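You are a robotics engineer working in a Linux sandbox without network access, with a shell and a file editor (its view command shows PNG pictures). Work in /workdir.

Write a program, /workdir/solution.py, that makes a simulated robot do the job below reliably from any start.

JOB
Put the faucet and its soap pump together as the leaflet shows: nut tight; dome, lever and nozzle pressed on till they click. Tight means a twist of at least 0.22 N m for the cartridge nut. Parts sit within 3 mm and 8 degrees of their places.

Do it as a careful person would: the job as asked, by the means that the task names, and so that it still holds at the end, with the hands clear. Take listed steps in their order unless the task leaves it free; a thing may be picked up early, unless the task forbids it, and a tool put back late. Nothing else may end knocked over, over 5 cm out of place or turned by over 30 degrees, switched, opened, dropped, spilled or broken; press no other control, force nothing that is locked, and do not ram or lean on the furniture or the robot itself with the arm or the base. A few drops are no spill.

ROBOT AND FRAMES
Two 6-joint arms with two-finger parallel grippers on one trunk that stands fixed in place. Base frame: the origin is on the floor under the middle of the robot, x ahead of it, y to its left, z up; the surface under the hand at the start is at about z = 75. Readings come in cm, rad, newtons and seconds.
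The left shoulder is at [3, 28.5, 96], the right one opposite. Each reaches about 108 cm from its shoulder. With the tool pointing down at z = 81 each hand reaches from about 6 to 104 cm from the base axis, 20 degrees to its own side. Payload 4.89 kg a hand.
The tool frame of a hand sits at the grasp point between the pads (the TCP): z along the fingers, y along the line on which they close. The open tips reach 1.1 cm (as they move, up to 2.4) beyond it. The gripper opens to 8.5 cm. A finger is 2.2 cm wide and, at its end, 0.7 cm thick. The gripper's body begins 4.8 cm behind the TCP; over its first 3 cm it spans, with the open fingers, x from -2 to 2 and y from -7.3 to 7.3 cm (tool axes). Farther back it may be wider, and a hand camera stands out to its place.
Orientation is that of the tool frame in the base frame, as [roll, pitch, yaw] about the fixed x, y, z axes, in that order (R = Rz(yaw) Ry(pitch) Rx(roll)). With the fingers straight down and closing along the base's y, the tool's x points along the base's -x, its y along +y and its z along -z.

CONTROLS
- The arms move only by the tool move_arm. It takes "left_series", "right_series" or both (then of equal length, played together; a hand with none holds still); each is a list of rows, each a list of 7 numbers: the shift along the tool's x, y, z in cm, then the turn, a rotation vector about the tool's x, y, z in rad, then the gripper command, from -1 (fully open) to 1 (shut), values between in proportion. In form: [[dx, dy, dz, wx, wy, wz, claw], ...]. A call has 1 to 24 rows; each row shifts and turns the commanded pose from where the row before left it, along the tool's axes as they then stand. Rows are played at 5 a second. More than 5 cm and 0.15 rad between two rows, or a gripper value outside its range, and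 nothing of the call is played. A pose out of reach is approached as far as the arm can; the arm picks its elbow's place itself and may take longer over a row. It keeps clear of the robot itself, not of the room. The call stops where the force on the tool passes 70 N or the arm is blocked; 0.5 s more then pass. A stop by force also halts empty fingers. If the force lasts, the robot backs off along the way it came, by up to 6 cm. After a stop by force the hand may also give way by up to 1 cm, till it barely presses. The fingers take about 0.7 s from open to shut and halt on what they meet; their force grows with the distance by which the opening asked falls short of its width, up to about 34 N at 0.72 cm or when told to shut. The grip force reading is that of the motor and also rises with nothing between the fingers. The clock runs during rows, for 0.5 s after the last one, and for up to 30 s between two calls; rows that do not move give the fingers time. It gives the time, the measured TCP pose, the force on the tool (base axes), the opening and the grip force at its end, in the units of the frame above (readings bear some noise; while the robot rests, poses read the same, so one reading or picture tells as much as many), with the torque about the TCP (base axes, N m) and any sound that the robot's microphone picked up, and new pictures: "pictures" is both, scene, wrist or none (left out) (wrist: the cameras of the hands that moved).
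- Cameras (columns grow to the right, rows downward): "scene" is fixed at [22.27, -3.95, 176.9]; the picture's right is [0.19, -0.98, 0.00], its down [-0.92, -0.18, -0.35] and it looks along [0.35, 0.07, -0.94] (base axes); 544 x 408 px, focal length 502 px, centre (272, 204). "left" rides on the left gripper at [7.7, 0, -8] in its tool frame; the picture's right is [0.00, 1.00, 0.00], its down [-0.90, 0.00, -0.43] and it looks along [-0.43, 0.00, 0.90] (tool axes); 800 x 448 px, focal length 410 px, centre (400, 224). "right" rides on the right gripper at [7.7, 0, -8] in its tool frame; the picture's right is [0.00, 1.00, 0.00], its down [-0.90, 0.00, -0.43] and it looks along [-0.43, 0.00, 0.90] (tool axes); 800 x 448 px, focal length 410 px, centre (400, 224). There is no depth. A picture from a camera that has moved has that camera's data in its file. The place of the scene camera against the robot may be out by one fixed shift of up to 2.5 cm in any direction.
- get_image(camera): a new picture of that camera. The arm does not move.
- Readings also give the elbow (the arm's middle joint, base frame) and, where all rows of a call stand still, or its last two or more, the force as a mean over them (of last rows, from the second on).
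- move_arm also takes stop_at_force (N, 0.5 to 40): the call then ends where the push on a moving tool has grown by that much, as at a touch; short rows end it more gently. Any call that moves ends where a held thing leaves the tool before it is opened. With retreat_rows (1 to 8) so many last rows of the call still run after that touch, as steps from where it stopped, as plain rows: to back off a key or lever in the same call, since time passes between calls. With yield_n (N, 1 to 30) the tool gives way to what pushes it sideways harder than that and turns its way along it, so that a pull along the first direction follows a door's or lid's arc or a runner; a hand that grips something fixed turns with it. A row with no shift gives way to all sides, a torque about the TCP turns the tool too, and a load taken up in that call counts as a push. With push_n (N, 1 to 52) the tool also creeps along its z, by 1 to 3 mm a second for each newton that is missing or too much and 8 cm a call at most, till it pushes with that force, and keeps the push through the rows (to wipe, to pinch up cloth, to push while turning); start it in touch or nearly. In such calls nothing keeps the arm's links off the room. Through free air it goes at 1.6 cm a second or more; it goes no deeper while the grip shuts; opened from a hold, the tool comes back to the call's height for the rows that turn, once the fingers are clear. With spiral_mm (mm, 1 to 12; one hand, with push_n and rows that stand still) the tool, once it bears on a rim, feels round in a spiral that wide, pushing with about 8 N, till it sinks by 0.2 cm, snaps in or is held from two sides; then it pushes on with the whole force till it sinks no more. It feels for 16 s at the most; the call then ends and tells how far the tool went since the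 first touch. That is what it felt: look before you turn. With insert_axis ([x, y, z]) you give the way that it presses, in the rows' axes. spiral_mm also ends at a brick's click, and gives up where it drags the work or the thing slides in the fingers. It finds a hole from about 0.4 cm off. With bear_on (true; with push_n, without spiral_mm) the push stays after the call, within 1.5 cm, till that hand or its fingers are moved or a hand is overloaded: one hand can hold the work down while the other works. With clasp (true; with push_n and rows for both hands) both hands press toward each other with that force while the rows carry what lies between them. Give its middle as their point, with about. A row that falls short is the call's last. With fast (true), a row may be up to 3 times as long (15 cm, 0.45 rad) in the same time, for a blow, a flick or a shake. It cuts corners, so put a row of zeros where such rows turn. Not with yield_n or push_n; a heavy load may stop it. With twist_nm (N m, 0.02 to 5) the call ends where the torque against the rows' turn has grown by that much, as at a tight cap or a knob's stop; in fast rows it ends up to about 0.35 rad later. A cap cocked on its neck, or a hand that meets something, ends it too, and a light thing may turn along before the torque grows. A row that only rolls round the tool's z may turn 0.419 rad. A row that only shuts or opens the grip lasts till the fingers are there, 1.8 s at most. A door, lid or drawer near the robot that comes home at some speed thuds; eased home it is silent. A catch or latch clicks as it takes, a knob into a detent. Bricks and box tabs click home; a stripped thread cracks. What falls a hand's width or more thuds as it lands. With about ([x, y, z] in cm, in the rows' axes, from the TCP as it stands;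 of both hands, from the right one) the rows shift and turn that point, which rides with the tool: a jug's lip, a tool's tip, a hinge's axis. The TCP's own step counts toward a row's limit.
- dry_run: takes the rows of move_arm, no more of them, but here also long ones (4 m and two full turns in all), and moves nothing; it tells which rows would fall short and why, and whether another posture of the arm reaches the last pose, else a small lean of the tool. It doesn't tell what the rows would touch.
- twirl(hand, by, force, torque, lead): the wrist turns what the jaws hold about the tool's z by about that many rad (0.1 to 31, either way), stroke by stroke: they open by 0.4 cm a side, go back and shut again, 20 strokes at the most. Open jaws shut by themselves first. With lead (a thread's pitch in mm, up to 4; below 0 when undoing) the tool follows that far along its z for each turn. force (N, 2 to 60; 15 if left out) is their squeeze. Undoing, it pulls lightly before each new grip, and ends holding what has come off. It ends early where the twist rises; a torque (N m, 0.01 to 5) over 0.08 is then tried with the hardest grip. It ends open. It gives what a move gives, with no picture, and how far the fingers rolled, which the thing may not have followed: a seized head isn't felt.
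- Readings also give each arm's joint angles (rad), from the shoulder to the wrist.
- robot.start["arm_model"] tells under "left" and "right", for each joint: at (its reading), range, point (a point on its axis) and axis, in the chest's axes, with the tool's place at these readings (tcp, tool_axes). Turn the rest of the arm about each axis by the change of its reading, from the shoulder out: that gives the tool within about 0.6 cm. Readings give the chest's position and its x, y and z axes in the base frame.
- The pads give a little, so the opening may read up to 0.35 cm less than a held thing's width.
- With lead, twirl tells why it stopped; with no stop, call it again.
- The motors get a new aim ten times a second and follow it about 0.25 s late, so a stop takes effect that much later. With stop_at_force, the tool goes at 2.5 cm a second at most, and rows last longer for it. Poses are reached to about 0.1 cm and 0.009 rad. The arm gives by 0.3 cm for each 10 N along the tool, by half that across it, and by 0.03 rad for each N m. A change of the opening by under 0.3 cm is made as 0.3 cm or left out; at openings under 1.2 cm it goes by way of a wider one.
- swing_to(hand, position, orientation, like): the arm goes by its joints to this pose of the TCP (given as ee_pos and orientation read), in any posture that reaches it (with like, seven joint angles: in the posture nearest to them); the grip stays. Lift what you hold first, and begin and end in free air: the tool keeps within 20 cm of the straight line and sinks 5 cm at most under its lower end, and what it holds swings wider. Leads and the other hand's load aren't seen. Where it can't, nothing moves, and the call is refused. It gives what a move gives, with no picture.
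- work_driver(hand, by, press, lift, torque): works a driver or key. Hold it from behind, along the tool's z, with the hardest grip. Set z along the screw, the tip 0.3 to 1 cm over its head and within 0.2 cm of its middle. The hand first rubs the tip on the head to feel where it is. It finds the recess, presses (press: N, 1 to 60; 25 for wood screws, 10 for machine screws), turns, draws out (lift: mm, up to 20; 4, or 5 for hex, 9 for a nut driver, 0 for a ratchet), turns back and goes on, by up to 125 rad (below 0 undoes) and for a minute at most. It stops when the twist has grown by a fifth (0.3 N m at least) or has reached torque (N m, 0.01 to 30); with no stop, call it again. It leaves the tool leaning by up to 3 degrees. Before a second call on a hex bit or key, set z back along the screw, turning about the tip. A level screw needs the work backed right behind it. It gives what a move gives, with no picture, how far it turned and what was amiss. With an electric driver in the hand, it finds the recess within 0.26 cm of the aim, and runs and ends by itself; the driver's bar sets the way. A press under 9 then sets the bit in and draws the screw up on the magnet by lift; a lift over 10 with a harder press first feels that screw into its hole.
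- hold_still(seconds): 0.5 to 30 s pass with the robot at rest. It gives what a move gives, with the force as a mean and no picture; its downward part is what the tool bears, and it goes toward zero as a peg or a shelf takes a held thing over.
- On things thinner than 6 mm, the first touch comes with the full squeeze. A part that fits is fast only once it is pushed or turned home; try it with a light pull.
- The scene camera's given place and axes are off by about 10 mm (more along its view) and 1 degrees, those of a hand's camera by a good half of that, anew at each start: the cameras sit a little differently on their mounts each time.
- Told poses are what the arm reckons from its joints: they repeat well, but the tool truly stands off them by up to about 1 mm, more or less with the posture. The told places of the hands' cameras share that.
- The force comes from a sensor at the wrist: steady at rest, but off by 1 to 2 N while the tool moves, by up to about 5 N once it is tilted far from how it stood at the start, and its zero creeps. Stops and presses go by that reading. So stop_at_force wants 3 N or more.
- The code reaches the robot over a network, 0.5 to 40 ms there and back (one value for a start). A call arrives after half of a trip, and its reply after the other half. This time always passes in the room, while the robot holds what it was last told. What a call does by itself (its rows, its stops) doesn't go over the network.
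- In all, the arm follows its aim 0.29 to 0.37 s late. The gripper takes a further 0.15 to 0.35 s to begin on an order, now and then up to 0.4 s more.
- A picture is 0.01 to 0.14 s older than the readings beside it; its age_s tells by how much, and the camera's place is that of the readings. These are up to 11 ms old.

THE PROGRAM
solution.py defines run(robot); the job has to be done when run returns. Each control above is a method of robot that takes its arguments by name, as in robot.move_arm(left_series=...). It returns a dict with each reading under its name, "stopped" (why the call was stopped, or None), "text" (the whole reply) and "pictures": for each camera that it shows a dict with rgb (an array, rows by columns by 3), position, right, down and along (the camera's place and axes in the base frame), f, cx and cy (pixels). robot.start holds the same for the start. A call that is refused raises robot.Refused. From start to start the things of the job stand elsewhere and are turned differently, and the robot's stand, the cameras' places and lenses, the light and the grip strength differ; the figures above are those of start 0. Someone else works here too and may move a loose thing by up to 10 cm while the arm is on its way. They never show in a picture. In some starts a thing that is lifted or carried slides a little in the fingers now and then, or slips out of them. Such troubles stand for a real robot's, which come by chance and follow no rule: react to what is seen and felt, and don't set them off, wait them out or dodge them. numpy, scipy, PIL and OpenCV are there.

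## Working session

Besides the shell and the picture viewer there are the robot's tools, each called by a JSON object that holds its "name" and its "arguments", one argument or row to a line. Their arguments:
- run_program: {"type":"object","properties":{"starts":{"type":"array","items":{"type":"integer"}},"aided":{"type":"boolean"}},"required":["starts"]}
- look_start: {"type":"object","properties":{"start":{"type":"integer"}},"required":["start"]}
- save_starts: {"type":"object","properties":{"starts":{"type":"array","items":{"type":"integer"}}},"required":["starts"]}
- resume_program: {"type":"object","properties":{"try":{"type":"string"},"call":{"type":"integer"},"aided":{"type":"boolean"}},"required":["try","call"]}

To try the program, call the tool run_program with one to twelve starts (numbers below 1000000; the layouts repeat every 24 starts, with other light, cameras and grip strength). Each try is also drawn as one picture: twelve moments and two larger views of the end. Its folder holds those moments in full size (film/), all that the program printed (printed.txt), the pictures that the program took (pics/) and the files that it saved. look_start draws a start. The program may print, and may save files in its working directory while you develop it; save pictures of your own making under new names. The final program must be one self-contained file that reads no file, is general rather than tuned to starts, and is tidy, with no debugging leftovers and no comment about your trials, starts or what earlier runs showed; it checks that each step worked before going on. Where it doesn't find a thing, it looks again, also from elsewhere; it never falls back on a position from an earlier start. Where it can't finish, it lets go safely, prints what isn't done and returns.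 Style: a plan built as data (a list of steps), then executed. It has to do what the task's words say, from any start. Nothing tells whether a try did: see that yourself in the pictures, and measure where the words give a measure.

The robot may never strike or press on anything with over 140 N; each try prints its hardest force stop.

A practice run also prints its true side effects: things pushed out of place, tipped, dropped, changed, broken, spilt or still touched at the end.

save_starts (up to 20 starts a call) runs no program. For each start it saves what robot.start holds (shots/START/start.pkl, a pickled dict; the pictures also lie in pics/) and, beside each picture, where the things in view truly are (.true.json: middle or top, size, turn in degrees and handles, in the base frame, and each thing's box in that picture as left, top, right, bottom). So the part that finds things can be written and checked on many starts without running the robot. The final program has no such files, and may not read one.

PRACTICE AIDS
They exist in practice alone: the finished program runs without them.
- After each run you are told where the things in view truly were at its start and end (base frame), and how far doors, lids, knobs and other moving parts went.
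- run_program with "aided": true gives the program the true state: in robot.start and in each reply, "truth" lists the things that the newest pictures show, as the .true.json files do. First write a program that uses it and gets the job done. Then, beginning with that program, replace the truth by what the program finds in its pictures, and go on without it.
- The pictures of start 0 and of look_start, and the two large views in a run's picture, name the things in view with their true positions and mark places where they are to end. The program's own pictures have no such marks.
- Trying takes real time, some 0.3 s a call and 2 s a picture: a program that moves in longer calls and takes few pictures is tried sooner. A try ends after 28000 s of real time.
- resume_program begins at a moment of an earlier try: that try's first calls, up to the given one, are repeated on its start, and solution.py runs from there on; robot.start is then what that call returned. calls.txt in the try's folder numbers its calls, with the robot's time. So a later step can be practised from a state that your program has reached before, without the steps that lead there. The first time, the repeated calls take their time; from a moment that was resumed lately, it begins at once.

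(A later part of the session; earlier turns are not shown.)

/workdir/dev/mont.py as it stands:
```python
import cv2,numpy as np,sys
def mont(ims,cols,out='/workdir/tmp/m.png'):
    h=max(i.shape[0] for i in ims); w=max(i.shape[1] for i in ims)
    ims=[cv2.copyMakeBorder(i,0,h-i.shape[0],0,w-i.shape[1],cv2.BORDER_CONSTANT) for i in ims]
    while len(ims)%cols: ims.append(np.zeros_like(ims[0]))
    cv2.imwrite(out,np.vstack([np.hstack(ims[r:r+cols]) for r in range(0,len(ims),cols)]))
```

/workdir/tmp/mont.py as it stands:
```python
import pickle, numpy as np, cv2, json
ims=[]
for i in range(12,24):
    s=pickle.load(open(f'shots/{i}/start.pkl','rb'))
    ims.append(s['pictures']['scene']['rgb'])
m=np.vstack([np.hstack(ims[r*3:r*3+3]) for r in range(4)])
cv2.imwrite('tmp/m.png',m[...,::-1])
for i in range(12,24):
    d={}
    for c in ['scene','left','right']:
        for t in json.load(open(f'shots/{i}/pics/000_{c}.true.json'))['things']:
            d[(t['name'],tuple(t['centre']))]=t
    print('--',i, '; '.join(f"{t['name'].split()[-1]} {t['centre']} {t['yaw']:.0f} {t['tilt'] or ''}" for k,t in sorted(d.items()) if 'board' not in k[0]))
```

View /workdir/tmp/m.png

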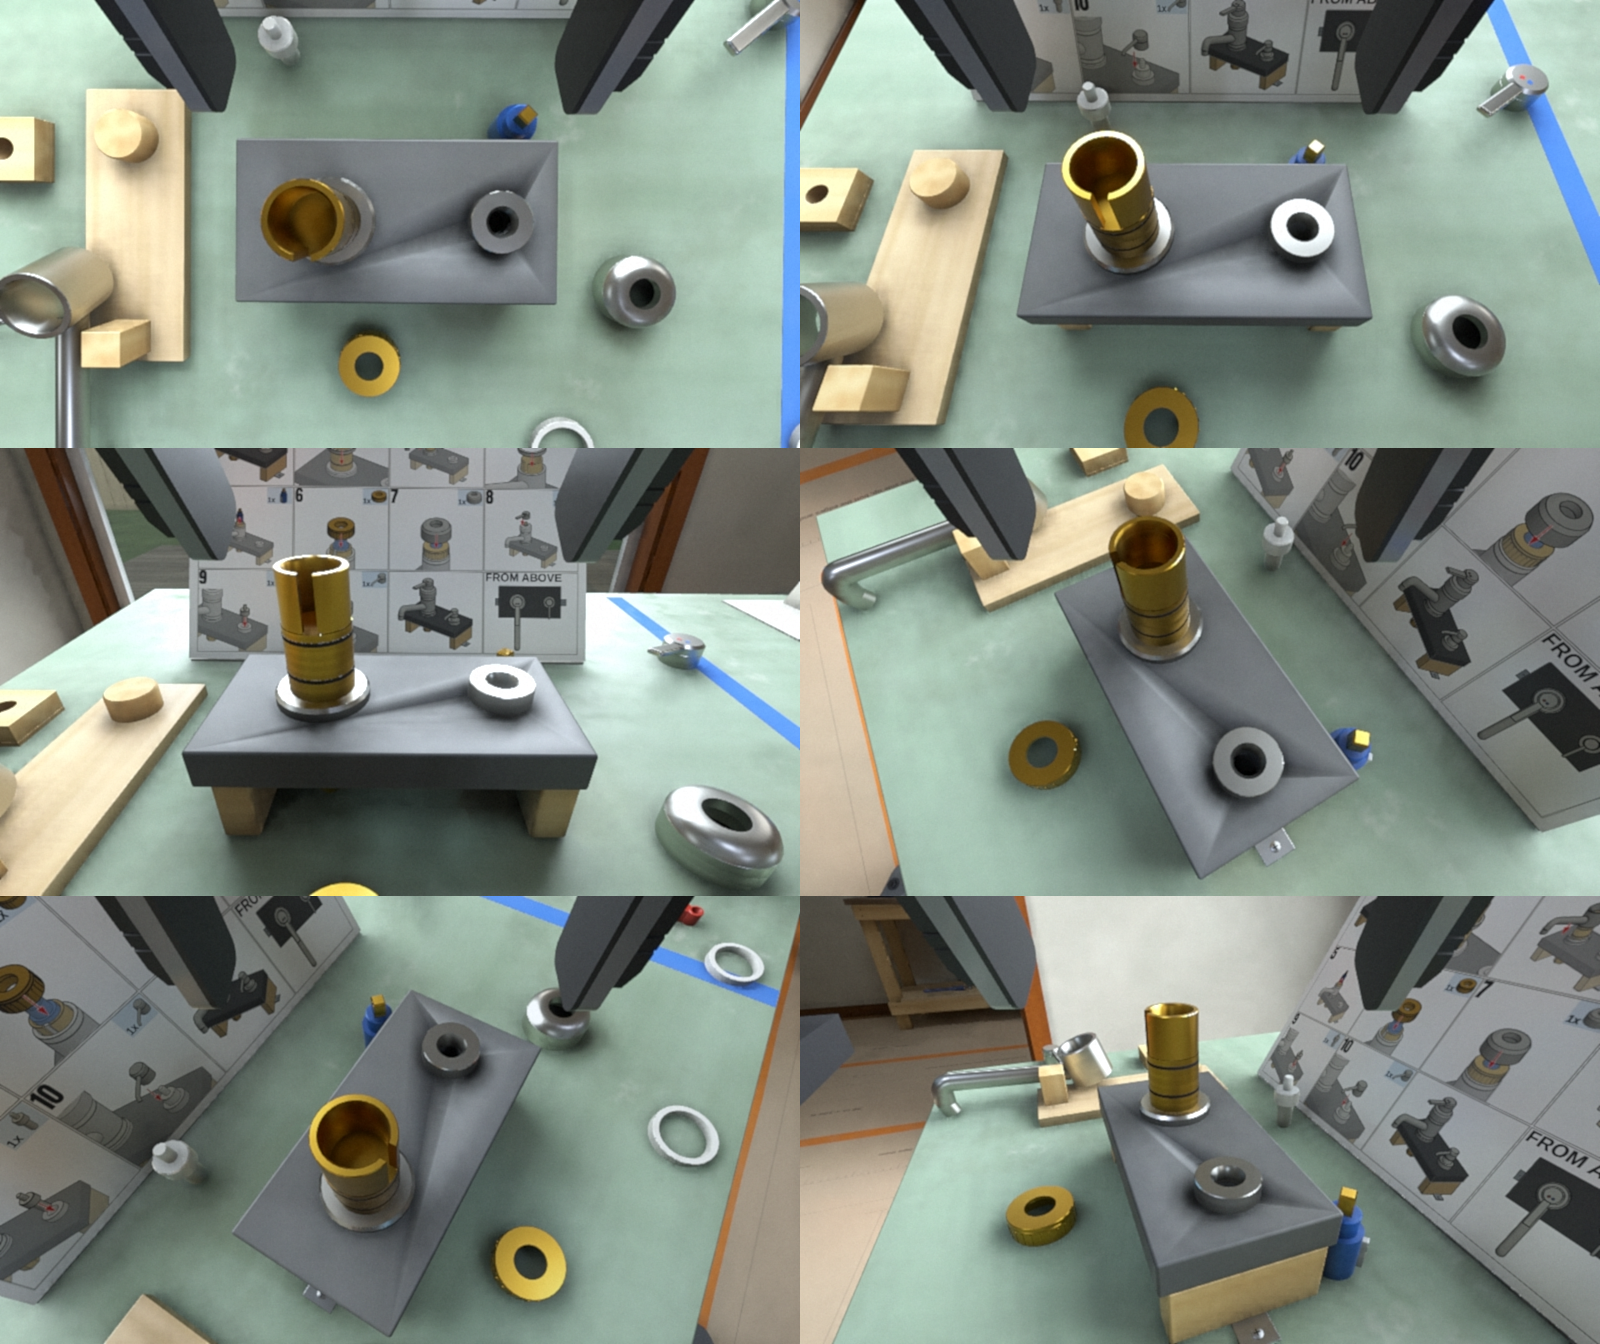

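View /workdir/tmp/m2.png

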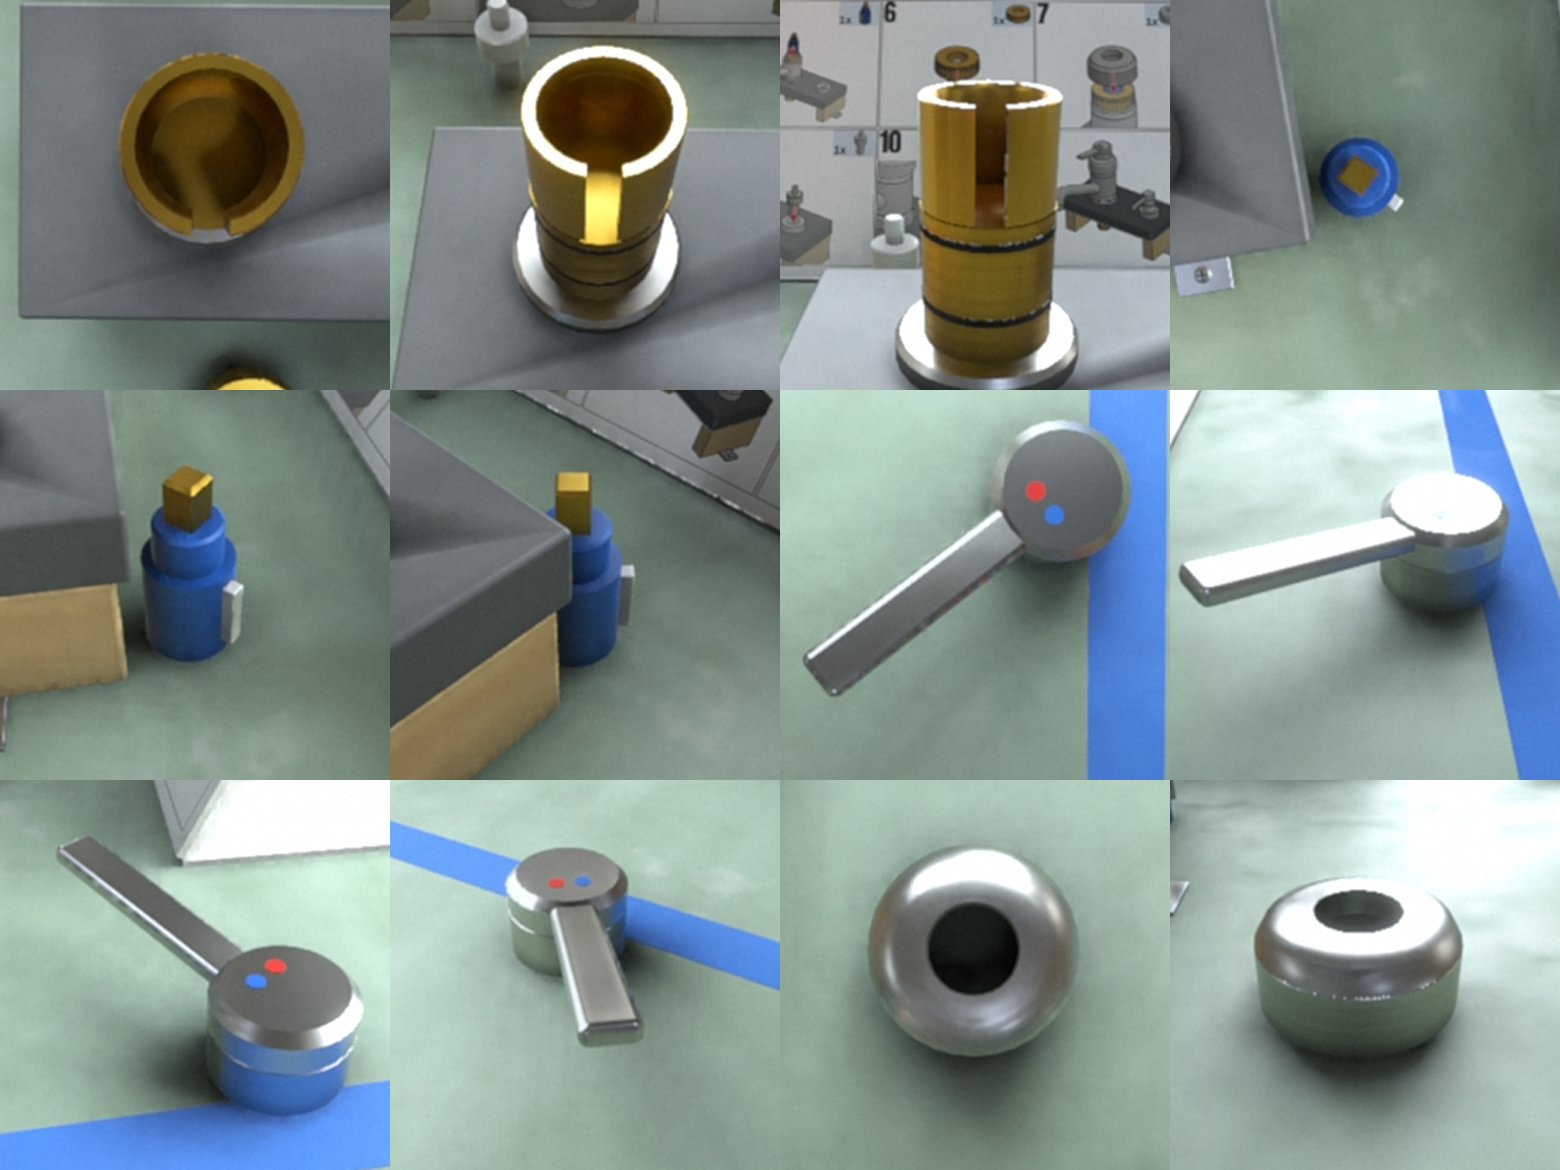

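View /workdir/tmp/m3.png

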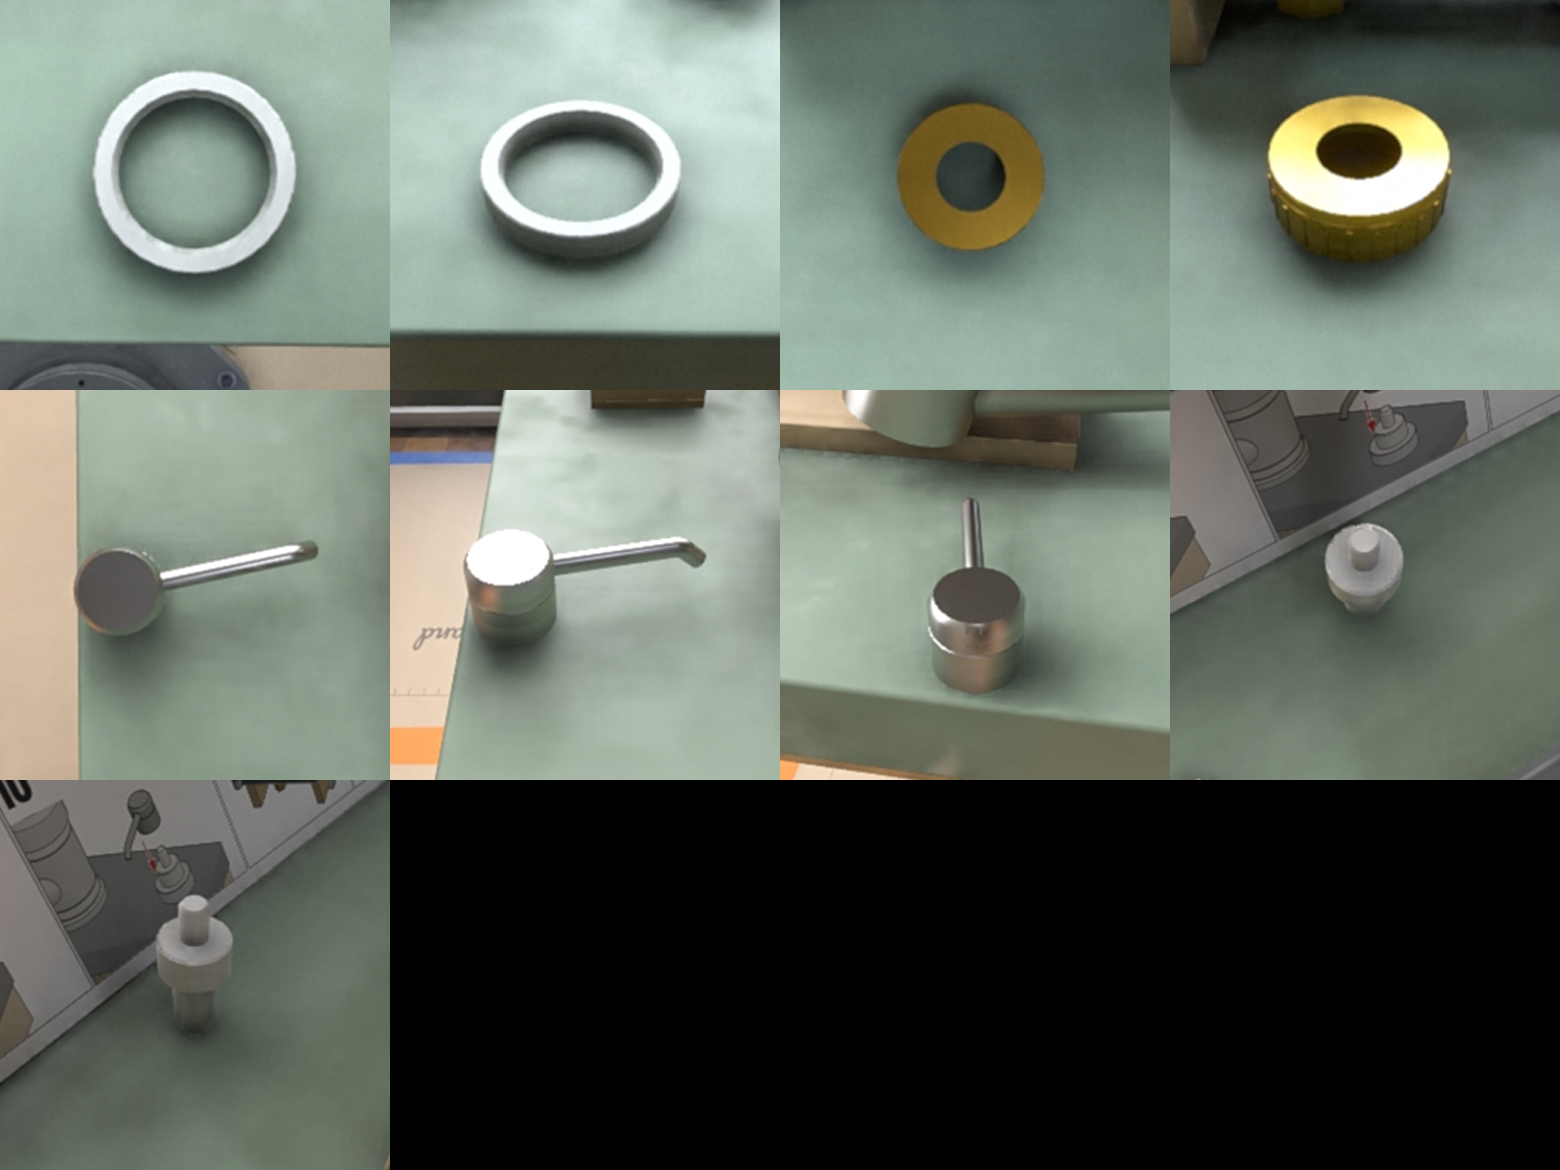

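View /workdir/tmp/m4.png

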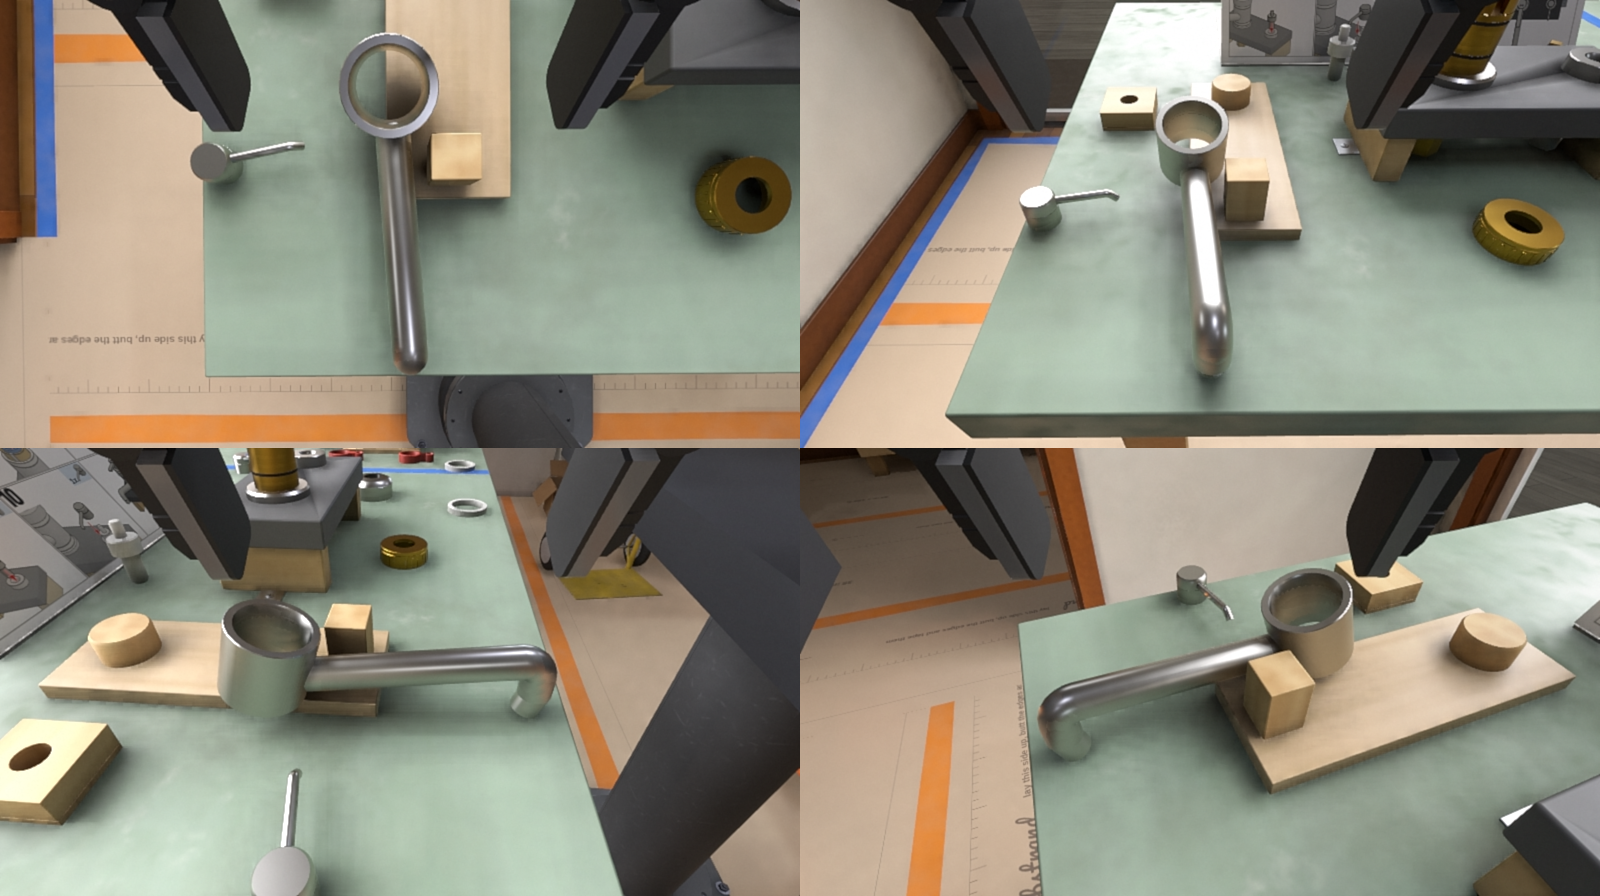

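```bash
cd /workdir; cat > dev/ba.py <<'E'
import pickle,glob,numpy as np,cv2,sys,itertools
from scipy.spatial.transform import Rotation as Rot
from scipy.optimize import least_squares
def load(f):
    p=pickle.load(open(f,'rb')); T=np.eye(4); 
    U,_,V=np.linalg.svd(np.c_[p['right'],p['down'],p['along']]); T[:3,:3]=U@V; T[:3,3]=p['position']; p['T']=T; return p
def D(x):
    T=np.eye(4); T[:3,:3]=Rot.from_rotvec(x[3:6]).as_matrix(); T[:3,3]=x[:3]; return T
def calib(files,extra=True):
    P=[load(f) for f in files]; sift=cv2.SIFT_create(contrastThreshold=.015)
    F=[]
    for p in P:
        g=cv2.cvtColor(p['rgb'],cv2.COLOR_RGB2GRAY); m=np.full(g.shape,255,np.uint8); m[290:,:280]=0; m[290:,520:]=0
        F.append(sift.detectAndCompute(g,m))
    M=[]
    for i,j in itertools.combinations(range(len(P)),2):
        ms=[a for a,b in cv2.BFMatcher().knnMatch(F[i][1],F[j][1],k=2) if a.distance<.65*b.distance]
        if len(ms)>=8: M+=[(i,j,*F[i][0][a.queryIdx].pt,*F[j][0][a.trainIdx].pt) for a in ms]
    M=np.array(M); I=M[:,0].astype(int); J=M[:,1].astype(int)
    def res(x):
        Ts=np.array([p['T']@D(x) for p in P]); f=409.9*(1+x[6])
        def ray(k,uv):
            n=(uv-[400+x[8],224+x[9]])/f; n=n*(1+x[7]*(n**2).sum(1,keepdims=True)); d=np.c_[n,np.ones(len(n))]; d/=np.linalg.norm(d,axis=1,keepdims=True)
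            return np.einsum('nij,nj->ni',Ts[k,:3,:3],d)
        a=ray(I,M[:,2:4]); b=ray(J,M[:,4:6]); t=Ts[J,:3,3]-Ts[I,:3,3]; t/=np.linalg.norm(t,axis=1,keepdims=True)
        na=np.cross(t,a); nb=np.cross(t,b)
        return 410*(na*b).sum(1)/np.sqrt((na**2).sum(1)+(nb**2).sum(1))
    for free in ([6,8,10] if extra else [6]):
        x=np.zeros(free)
        for s in (5,2,.7): x=least_squares(lambda x:res(np.r_[x,np.zeros(10-free)]),x,loss='cauchy',f_scale=s).x
        r=res(np.r_[x,np.zeros(10-free)]); print(len(M),x.round(4),np.median(abs(r)).round(3),(abs(r)<1).mean().round(3))
        if free==6: x6=x
    return x6
if __name__=='__main__':
    fs=sorted(glob.glob('runs/005_start1/*.pkl')+glob.glob('runs/004_start1/*.pkl'))
    left=[f for f in fs if any(k in f for k in('spout','nozzle','pump'))]
    calib([f for f in fs if f not in left]); calib(left)
    for f in fs[::6]:
        p=load(f); print((p['R'].T@(p['position']-p['p'])).round(3), (p['R'].T@p['along']).round(4), (p['R'].T@p['right']).round(4))
E
python3 dev/ba.py
```

```text
8526 [-0.1738 -0.4823  0.8512  0.0033  0.0029 -0.0078] 2.688 0.464
8526 [-0.1687 -0.4881  0.8096  0.0028  0.0028 -0.0079  0.0023  0.0013] 2.677 0.464
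8526 [-1.821e-01 -4.844e-01  8.185e-01  2.400e-03  1.500e-03 -7.900e-03
  1.900e-03  7.000e-04 -8.057e-01  2.541e-01] 2.694 0.464
353 [-6.313e-01 -5.450e-01  9.299e-01  8.000e-04  4.000e-04  1.520e-02] 4.701 0.431
353 [-8.41917703e+05 -6.76872989e+05 -7.15257948e+05 -7.00900000e-01
  6.96100000e-01 -2.04800000e-01  3.69535861e+05  1.33179000e+01] 0.001 1.0
353 [-9.10197898e+05 -7.32484855e+05 -7.73785582e+05 -7.00400000e-01
  6.96200000e-01 -2.03200000e-01  3.99754738e+05  2.12616820e+03
 -8.93556270e+03 -6.01515260e+03] 0.001 1.0
[ 7.684  0.018 -7.908] [-4.297e-01 -4.000e-04  9.030e-01] [-1.4e-03  1.0e+00 -2.0e-04]
[ 7.651  0.041 -7.928] [-4.296e-01 -2.000e-04  9.031e-01] [-1.1e-03  1.0e+00 -4.0e-04]
[ 7.633  0.017 -7.941] [-4.308e-01  5.000e-04  9.024e-01] [-8.e-04  1.e+00 -9.e-04]
[ 7.665  0.043 -7.936] [-4.296e-01  6.000e-04  9.030e-01] [-0.0012  1.     -0.0012]
[ 7.686  0.041 -7.955] [-4.299e-01 -1.000e-04  9.029e-01] [-1.7e-03  1.0e+00 -7.0e-04]
[ 7.696e+00  4.000e-03 -7.983e+00] [-0.4288 -0.0018  0.9035] [-0.0015  0.9999  0.0013]
[ 7.709  0.008 -7.967] [-0.4315  0.001   0.9022] [-1.0000e-04  1.0001e+00 -1.1000e-03]
```

```bash
cd /workdir; cat > dev/tri.py <<'E'
import sys; sys.path.insert(0,'dev')
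from ba import *
XR=np.array([-0.1738,-0.4823,0.8512,0.0033,0.0029,-0.0078]); 
def ray(n,u,v):
    p=load(f'runs/005_start1/{n}.pkl'); T=p['T']@D(XR); d=T[:3,:3]@[(799-u-400)/409.9,(447-v-224)/409.9,1]; return T[:3,3],d/np.linalg.norm(d)
def tri(*obs):
    A=np.zeros((3,3));b=np.zeros(3)
    for o in obs:
        c,d=ray(*o); M=np.eye(3)-np.outer(d,d); A+=M; b+=M@c
    return np.linalg.solve(A,b).round(2)
def atz(o,z):
    c,d=ray(*o); return (c+d*(z-c[2])/d[2]).round(2)
def atx(o,x):
    c,d=ray(*o); return (c+d*(x-c[0])/d[0]).round(2)
if __name__=='__main__':
    print('FL',tri(('deck0',237,301),('deck2',185,305),('deck1',218,315)))
    print('FR',tri(('deck0',557,303),('deck2',597,308),('deck1',572,318)))
    print('BR',tri(('deck0',558,142),('deck2',538,210),('deck1',548,165)))
    print('BL',tri(('deck0',236,140),('deck2',248,208),('deck1',246,163)))
    print('top',tri(('deck0',303,220),('deck2',311,117),('deck1',304,164)))
    print('fl',tri(('deck0',502,222),('deck2',503,234),('deck1',502,226)))
    x=tri(('deck0',557,303),('deck2',597,308),('deck1',572,318))[0]
    print(atx(('deck2',587,340),x), atz(('deck2',563,389),75), atz(('deck2',533,389),75),atz(('deck2',226,386),75),atz(('deck2',262,386),75))
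    print('base',tri(('deck0',330,220),('deck2',323,245),('deck1',329,232)))
    print('leaf',atz(('deck2',190,211),75),atz(('deck2',586,214),75))
    print('rest',[atz(('deck0',*q),76) for q in [(87,89),(184,89),(184,361)]])
E
python3 dev/tri.py
```

```text
FL [51.11  9.81 81.85]
FR [ 51.13 -11.46  81.8 ]
BR [ 61.86 -11.51  81.81]
BL [61.89  9.97 81.79]
top [56.54  3.48 90.07]
fl [56.54 -7.54 82.96]
[ 51.13 -11.47  79.54] [ 51.55 -11.26  75.  ] [51.54 -9.43 75.  ] [51.61  9.18 75.  ] [51.63  7.01 75.  ]
base [56.55  3.57 82.02]
leaf [73.79 21.14 75.  ] [ 73.85 -21.49  75.  ]
rest [array([67.05, 24.53, 76.  ]), array([67.09, 16.62, 76.  ]), array([45. , 16.5, 76. ])]
```

```bash
cd /workdir; cat > dev/p1_geom.py <<'E'
"""Assembles the kitchen faucet and its soap pump as the leaflet shows.

Lengths are in cm, angles in rad; a pose is a 4 x 4 matrix in the base frame. Parts are found and
measured by matching the edges of simple solid models against pictures of the hand cameras.
"""
import itertools
from dataclasses import dataclass, field

import cv2
import numpy as np
from scipy.spatial.transform import Rotation

# ------------------------------------------------------------------------------------ geometry

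X, Y, Z = np.eye(3)
TABLE = 75.0


def shift(x=0.0, y=0.0, z=0.0):
    pose = np.eye(4)
    pose[:3, 3] = x, y, z
    return pose


def turn(axis, angle=1.0):
    pose = np.eye(4)
    pose[:3, :3] = cv2.Rodrigues(np.asarray(axis, float) * angle)[0]
    return pose


def inverse(pose):
    out = np.eye(4)
    out[:3, :3] = pose[:3, :3].T
    out[:3, 3] = -pose[:3, :3].T @ pose[:3, 3]
    return out


def carry(pose, points):
    return np.asarray(points, float) @ pose[:3, :3].T + pose[:3, 3]


def rotvec(pose):
    return Rotation.from_matrix(pose[:3, :3]).as_rotvec()


def from_twist(twist):
    return shift(*twist[:3]) @ turn(twist[3:])


def to_twist(pose):
    return np.r_[pose[:3, 3], rotvec(pose)]


def norm(vectors):
    return np.sqrt(np.sum(np.square(vectors), axis=-1))


def wrap(angle):
    return (angle + np.pi) % (2 * np.pi) - np.pi


def heading(vector):
    return np.arctan2(vector[1], vector[0])


def lean(pose):
    """The angle between a pose's z axis and the vertical."""
    return np.arccos(np.clip(pose[2, 2], -1, 1))


def turn_onto(start, end):
    """The shortest turn that takes one direction onto another."""
    axis = np.cross(start, end)
    if norm(axis) < 1e-9:
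        return np.eye(4) if np.dot(start, end) > 0 else turn(X if abs(start[0]) < 0.9 else Y, np.pi)
    return turn(axis / norm(axis), np.arctan2(norm(axis), np.dot(start, end)))


def line_samples(a, b, step):
    count = max(1, int(norm(b - a) / step + 0.5))
    share = (np.arange(count)[:, None] + 0.5) / count
    return a + share * (b - a), np.tile((b - a) / norm(b - a), (count, 1))


def circle_samples(radius, z, step):
    count = max(8, int(2 * np.pi * radius / step))
    angle = np.arange(count) * 2 * np.pi / count
    cos, sin = np.cos(angle), np.sin(angle)
    return np.c_[radius * cos, radius * sin, np.full(count, z)], np.c_[-sin, cos, np.zeros(count)]


class Round:
    """A cylinder, cone or tube about the z axis of its frame; rims names the ends that show an edge."""

    def __init__(self, low, high, radius, top_radius=None, bore=0.0, frame=None, rims="lh", tint=None):
        self.low, self.high, self.radius, self.bore = low, high, radius, bore
        self.top_radius = radius if top_radius is None else top_radius
        self.slope = (self.top_radius - radius) / (high - low)
        self.frame = np.eye(4) if frame is None else frame
        self.unframe = inverse(self.frame)
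        self.rims, self.tint = rims, tint

    def distance(self, points):
        p = carry(self.unframe, points)
        r, z = np.hypot(p[..., 0], p[..., 1]), p[..., 2]
        side = (r - self.radius - self.slope * (np.clip(z, self.low, self.high) - self.low)) / np.hypot(1, self.slope)
        if self.bore:
            side = np.maximum(side, self.bore - r)
        end = np.maximum(self.low - z, z - self.high)
        return np.where((side > 0) & (end > 0), np.hypot(side, end), np.maximum(side, end))

    def edges(self, eye, step):
        """Runs of (points, directions) that may show as edges from the eye."""
        runs = []
        for end, z, radius in (("l", self.low, self.radius), ("h", self.high, self.top_radius)):
            if end in self.rims:
                runs += [circle_samples(r, z, step) for r in (radius, self.bore) if r]
        ex, ey, ez = carry(self.unframe, eye)
        cosine = (self.radius + self.slope * (ez - self.low)) / max(np.hypot(ex, ey), 1e-9)
        if abs(cosine) < 1:
            for angle in np.arctan2(ey, ex) + np.array([1, -1]) * np.arccos(cosine):
                out = np.array([np.cos(angle), np.sin(angle), 0])
                runs.append(line_samples(out * self.radius + Z * self.low, out * self.top_radius + Z * self.high, step))
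        return [(carry(self.frame, p), d @ self.frame[:3, :3].T) for p, d in runs]

    def skin(self, step):
        levels = np.linspace(self.low, self.high, 2 + int((self.high - self.low) / step))
        rings = [circle_samples(self.radius + self.slope * (z - self.low), z, step)[0] for z in levels]
        return carry(self.frame, np.vstack(rings))


class Block:
    """A box with the given spans along the axes of its frame."""

    def __init__(self, xs, ys, zs, frame=None, tint=None):
        self.spans = np.array([xs, ys, zs], float)
        self.middle, self.half = self.spans.mean(1), abs(self.spans[:, 1] - self.spans[:, 0]) / 2
        self.frame = np.eye(4) if frame is None else frame
        self.unframe = inverse(self.frame)
        self.tint = tint

    def distance(self, points):
        q = abs(carry(self.unframe, points) - self.middle) - self.half
        most = np.maximum(np.maximum(q[..., 0], q[..., 1]), q[..., 2])
        return np.where(most > 0, norm(np.maximum(q, 0)), most)

    def edges(self, eye, step):
        runs = []
        for axis, signs in itertools.product(range(3), itertools.product((-1, 1), repeat=2)):
            a, b = (self.middle + self.half * np.insert(signs, axis, end) for end in (-1, 1))
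            runs.append(line_samples(a, b, step))
        return [(carry(self.frame, p), d @ self.frame[:3, :3].T) for p, d in runs]

    def skin(self, step):
        ticks = [np.linspace(a, b, 2 + int(abs(b - a) / step)) for a, b in self.spans]
        grid = np.stack(np.meshgrid(*ticks), -1).reshape(-1, 3)
        return carry(self.frame, grid[(abs(grid - self.middle) > self.half - 1e-6).any(1)])


def pipe(path, radius, tint=None):
    """Round pieces along a bent path."""
    path = np.array(path, float)
    return [Round(0, norm(b - a), radius, frame=shift(*a) @ turn_onto(Z, (b - a) / norm(b - a)),
                  rims="h" if i == len(path) - 2 else "", tint=tint)
            for i, (a, b) in enumerate(zip(path, path[1:]))]


class Shape:
    """A rigid thing made of solids, in its own frame."""

    def __init__(self, solids, marks=(), step=0.25):
        self.solids, self.marks, self.step = list(solids), list(marks), step
        self.skin = np.vstack([solid.skin(max(0.4, step)) for solid in self.solids])
        self.middle = (self.skin.min(0) + self.skin.max(0)) / 2
        self.reach = norm(self.skin - self.middle).max()

    def distance(self, points):
        return np.min([solid.distance(points) for solid in self.solids], axis=0)

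    def hides(self, points, eye):
        """Which points lie behind the shape for the eye (all in the shape's frame)."""
        rays = eye - points
        rays /= norm(rays)[:, None]
        nearest = np.sum((self.middle - points) * rays, axis=1)
        spare = self.reach ** 2 - np.sum((points + nearest[:, None] * rays - self.middle) ** 2, axis=1)
        chord = np.sqrt(np.maximum(spare, 0))
        travel, end = np.maximum(nearest - chord, 0.1), np.minimum(nearest + chord, norm(eye - points))
        hidden = np.zeros(len(points), bool)
        live = np.flatnonzero(travel < end)
        while len(live):
            gap = self.distance(points[live] + travel[live, None] * rays[live])
            hidden[live[gap < -0.015]] = True
            travel[live] += np.maximum(gap, 0.15 + 0.1 * np.minimum(travel[live], 2))
            live = live[(gap >= -0.015) & (travel[live] < end[live])]
        return hidden

    def edges(self, eye, step=None):
        """Points and directions of the edges that the eye sees."""
        runs = [run for solid in self.solids + self.marks for run in solid.edges(eye, step or self.step)]
        points, directions = (np.vstack(column) for column in zip(*runs))
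        seen = ~self.hides(points, eye)
        return points[seen], directions[seen]
E
cat > dev/meas.py <<'E'
import sys; sys.path.insert(0,'dev')
from p1_geom import *
from mont import mont
import pickle
from ba import load,D
class V:
    def __init__(s,f):
        p=load(f); s.T0=p['T']; s.rgb=p['rgb']; s.f=p['f']
        im=cv2.GaussianBlur(s.rgb.astype(np.float32),(0,0),.7)
        gx=cv2.Sobel(im,-1,1,0,scale=1/8); gy=cv2.Sobel(im,-1,0,1,scale=1/8)
        s.J=np.dstack([(gx*gx).sum(2),(gx*gy).sum(2),(gy*gy).sum(2)])
        m=np.zeros(s.rgb.shape[:2],bool); m[310:,:265]=1; m[310:,535:]=1; s.m=m
    def proj(s,P,x):
        c=carry(inverse(s.T0@from_twist(x)),P); return c[:,:2]/c[:,2:]*s.f+[399.5,223.5]
    def search(s,uv,n,sig):
        k=int(3*sig+2); t=np.arange(-k,k+.1,.5); q=(uv[:,None]+t[None,:,None]*n[:,None]).astype(np.float32)
        J=cv2.remap(s.J,q[...,0],q[...,1],cv2.INTER_CUBIC); a=n[:,:1];b=n[:,1:]
        al=J[...,0]*a*a+2*J[...,1]*a*b+J[...,2]*b*b; ac=J[...,0]+J[...,2]-al
        m=np.sqrt(np.maximum(al-2*ac,0)); pk=(m[:,1:-1]>m[:,:-2])&(m[:,1:-1]>=m[:,2:])
        off=t[1:-1]+.25*(m[:,:-2]-m[:,2:])/np.minimum(m[:,:-2]-2*m[:,1:-1]+m[:,2:],-1e-6)
        w=pk*(m[:,1:-1]**2/(m[:,1:-1]**2+36))*np.exp(-.5*(np.clip(off,-99,99)/sig)**2)
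        W=w.sum(1); return (w*np.where(pk,off,0)).sum(1)/(W+1e-9),W/(W+.15)
def fitdims(make,par,views,x,freecal=False,fixed=(),sigs=(5,3,2,1.5,1,.8,.8),prior=.3):
    keys=[k for k in par if k not in fixed]; x=np.array(x,float); par=dict(par); p0=dict(par)
    def allpts(par,v,x):
        sol,pose=make(**par); eye=carry(inverse(pose),(v.T0@from_twist(x))[:3,3])
        runs=[r for so in sol for r in so.edges(eye,.25)]
        return sol,pose,eye,runs
    for sig in sigs:
        A=[];B=[]
        for v in views:
            sol,pose,eye,runs=allpts(par,v,x); P=np.vstack([r[0] for r in runs]); Dn=np.vstack([r[1] for r in runs])
            vis=~Shape(sol).hides(P,eye); Pw=carry(pose,P); uv=v.proj(Pw,x); d=v.proj(carry(pose,P+.01*Dn),x)-uv; d/=norm(d)[:,None]+1e-12; n=np.c_[-d[:,1],d[:,0]]
            vis&=(uv>3).all(1)&(uv<[796,444]).all(1); vis[vis]&=~v.m[uv[vis,1].astype(int),uv[vis,0].astype(int)]
            if not vis.any(): continue
            r,w=v.search(uv[vis],n[vis],sig); Jc=[]
            for k in keys:
                for e in (1e-4,-1e-4):
                    _,po,_,r2=allpts({**par,k:par[k]+e},v,x); P2=np.vstack([q[0] for q in r2])
                    if len(P2)==len(P): break
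                Jc.append((((v.proj(carry(po,P2),x)-uv)*n).sum(1)/e)[vis])
            if freecal:
                for i in range(6): Jc.append((((v.proj(Pw,x+1e-5*np.eye(6)[i])-uv)*n).sum(1)/1e-5)[vis])
            A.append(np.array(Jc).T*np.sqrt(w)[:,None]); B.append(r*np.sqrt(w))
        A=np.vstack(A);B=np.concatenate(B); N=A.shape[1]
        dx=np.linalg.solve(A.T@A+np.eye(N)*(sig/prior)**2*4,A.T@B)
        for k,dd in zip(keys,dx): par[k]+=dd
        if freecal: x+=dx[-6:]
    print({k:round(float(v),3) for k,v in par.items()},x.round(4) if freecal else '', 'rms',B.std().round(2))
    return par,x
def draw(make,par,v,x,w=130,s=2):
    sol,pose=make(**par); sh=Shape(sol); eye=carry(inverse(pose),(v.T0@from_twist(x))[:3,3]); P,_=sh.edges(eye,.2)
    uv=v.proj(carry(pose,P),x); c=v.proj(carry(pose,[sh.middle]),x)[0]
    M=np.array([[-s,0,s*(c[0]+w)],[0,-s,s*(c[1]+w)]]); im=cv2.warpAffine(v.rgb[...,::-1].copy(),M,(int(2*w*s),int(2*w*s)),flags=cv2.INTER_CUBIC)
    for q in uv@M[:,:2].T+M[:,2]: cv2.circle(im,(int(round(q[0])),int(round(q[1]))),1,(255,0,255),-1)
    return im
def vs(*names,run='005_start1'): return [V(f'runs/{run}/{n}.pkl') for n in names]
E
cat > dev/m1.py <<'E'
from meas import *
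XR=np.array([-0.1738,-0.4823,0.8512,0.0033,0.0029,-0.0078])
def deck(x,y,z,yaw,back,front,left,right,th,bh,br,bi,fr,fh,px,pr,pi,ph,o1,o2):
    return [Block((-back,front),(-left,right),(-th,0)),Round(0,fh,fr),Round(fh,bh,br,bore=bi,rims='h'),Round(0,ph,pr,bore=pi,frame=shift(0,px,0))], shift(x,y,z)@turn(Z,yaw)
par=dict(x=56.54,y=3.5,z=81.8,yaw=np.pi,back=5.4,front=5.4,left=6.4,right=15,th=2.2,bh=8.27,br=1.85,bi=1.55,fr=2.8,fh=.5,px=11.05,pr=2,pi=.8,ph=1.15,o1=0,o2=0)
W=vs(*[f'deck{k}' for k in range(6)],'body0','body1','body2')
par,x=fitdims(deck,par,W,XR,fixed=('o1','o2'))
par,x=fitdims(deck,par,W,XR,True,fixed=('o1','o2'),sigs=(2,1.5,1,1,.8,.8,.8))
mont([draw(deck,par,v,x,190,1.35) for v in W],3)
E
cd /workdir; PYTHONPATH=dev python3 dev/m1.py
```

```text
Traceback (most recent call last):
  File "/workdir/dev/m1.py", line 1, in <module>
    from meas import *
  File "/workdir/dev/meas.py", line 2, in <module>
    from p1_geom import *
  File "/workdir/dev/p1_geom.py", line 9, in <module>
    import cv2
ModuleNotFoundError: No module named 'cv2'
```

View /workdir/tmp/m.png

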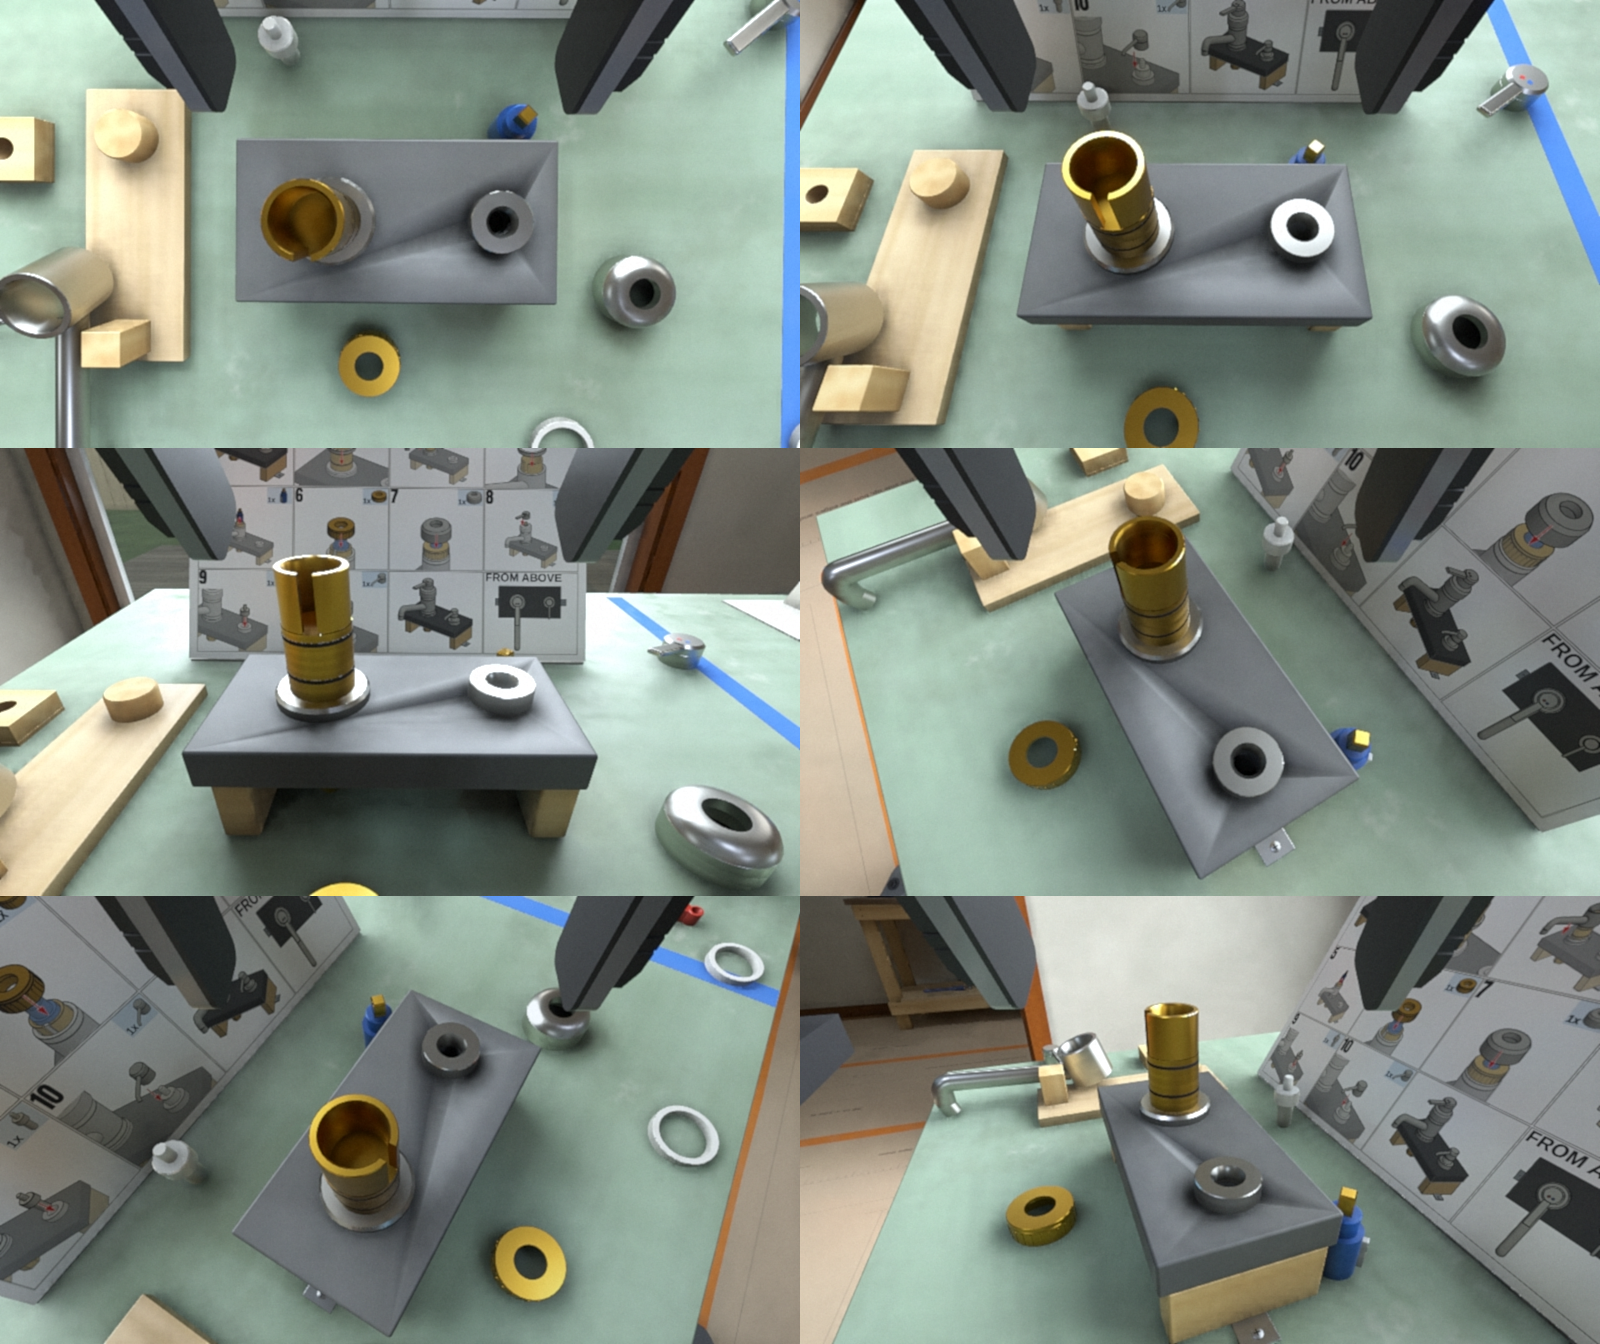

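```bash
cd /workdir; python3 dev/m1.py
```

```text
{'x': 56.532, 'y': 3.517, 'z': 81.963, 'yaw': 3.142, 'back': 5.409, 'front': 5.385, 'left': 6.446, 'right': 14.857, 'th': 2.582, 'bh': 8.188, 'br': 1.946, 'bi': 1.605, 'fr': 2.864, 'fh': 0.526, 'px': 10.974, 'pr': 1.978, 'pi': 1.004, 'ph': 1.168, 'o1': 0.0, 'o2': 0.0}  rms 0.52
{'x': 56.538, 'y': 3.506, 'z': 81.959, 'yaw': 3.141, 'back': 5.454, 'front': 5.389, 'left': 6.454, 'right': 14.873, 'th': 2.555, 'bh': 8.196, 'br': 1.949, 'bi': 1.607, 'fr': 2.888, 'fh': 0.577, 'px': 10.986, 'pr': 1.981, 'pi': 1.005, 'ph': 1.173, 'o1': 0.0, 'o2': 0.0} [-0.1663 -0.5259  0.8271  0.001   0.0018 -0.0064] rms 0.49
```

```bash
cd /workdir; cat > dev/m2.py <<'E'
from meas import *
XR=np.array([-0.17,-0.51,0.835,0.0015,0.002,-0.0068])
ims=[]
def go(make,par,names,x=XR,w=75,**k):
    W=vs(*names); par,x=fitdims(make,par,W,x,**k); ims.extend(draw(make,par,v,x,w,130/w) for v in W); return x
def ring(x,y,r,b,h): return [Round(0,h,r,bore=b)],shift(x,y,75)
go(ring,dict(x=37.7,y=-14.4,r=2.5,b=2,h=.8),['ring0','ring1'])
go(ring,dict(x=45,y=1.4,r=2.3,b=1.1,h=1.8),['nut0','nut1','deck3','deck4'])
def dome(x,y,r,h1,r2,h,b,h2,r3): return [Round(0,h1,r),Round(h1,h2,r,r3,rims=''),Round(h2,h,r3,r2,bore=b,rims='h')],shift(x,y,75)
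go(dome,dict(x=51.1,y=-19.8,r=2.75,h1=1.7,r2=1.9,h=2.7,b=1.15,h2=2.3,r3=2.6),['dome0','dome1','deck2','deck1'],fixed=('r2','h2','r3'))
def cart(x,y,yaw,r,h1,r2,h2,s,h,kw,kr,k0,k1): return [Round(0,h1,r),Round(h1,h2,r2),Block((-s,s),(-s,s),(h2,h)),Block((1.3,kr),(-kw,kw),(k0,k1))],shift(x,y,75)@turn(Z,yaw)
go(cart,dict(x=63.8,y=-9.6,yaw=np.radians(-45),r=1.5,h1=3.8,r2=1.1,h2=5.1,s=.5,h=6.5,kw=.22,kr=1.85,k0=1,k1=3.4),['cart0','cart1','cart2','deck5'],w=65)
def lever(x,y,yaw,r0,h0,r,h1,r2,h,w,t,z0,a,L,dx,dy,dr): return [Round(0,h0,r0),Round(h0,h1,r),Round(h1,h,r,r2,rims='h'),Block((1.5,L),(-w,w),(-t,t),frame=shift(0,0,z0)@turn(Y,-a)),Round(h-.01,h,dr,frame=shift(dx,dy,0),rims='h'),Round(h-.01,h,dr,frame=shift(dx,-dy,0),rims='h')],shift(x,y,75)@turn(Z,yaw)
yaw=np.radians(-142-90); c=np.array([72.5,-29.1])-3.05*np.array([np.cos(yaw),np.sin(yaw)])
go(lever,dict(x=c[0],y=c[1],yaw=yaw,r0=1.8,h0=1.3,r=1.9,h1=2.3,r2=1.55,h=2.6,w=.6,t=.25,z0=1.9,a=.2,L=8.1,dx=.6,dy=.4,dr=.27),[f'lever{k}' for k in range(4)],w=130,sigs=(6,5,4,3,2,1.5,1,.8,.8))
mont(ims,6)
E
python3 dev/m2.py
```

```text
{'x': 37.746, 'y': -14.377, 'r': 2.582, 'b': 2.07, 'h': 0.741}  rms 0.61
{'x': 45.044, 'y': 1.418, 'r': 2.422, 'b': 1.149, 'h': 1.747}  rms 0.41
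{'x': 51.126, 'y': -19.799, 'r': 2.846, 'h1': 1.802, 'r2': 1.9, 'h': 2.665, 'b': 1.176, 'h2': 2.3, 'r3': 2.6}  rms 0.53
{'x': 63.834, 'y': -9.586, 'yaw': -0.767, 'r': 1.457, 'h1': 3.537, 'r2': 1.102, 'h2': 4.875, 's': 0.478, 'h': 6.406, 'kw': 0.278, 'kr': 1.831, 'k0': 0.741, 'k1': 3.043}  rms 0.49
{'x': 74.424, 'y': -31.608, 'yaw': -4.047, 'r0': 1.889, 'h0': 1.526, 'r': 1.895, 'h1': 2.325, 'r2': 1.596, 'h': 2.65, 'w': 0.643, 't': 0.052, 'z0': 2.042, 'a': 0.21, 'L': 8.147, 'dx': 0.599, 'dy': 0.401, 'dr': 0.25}  rms 0.51
```

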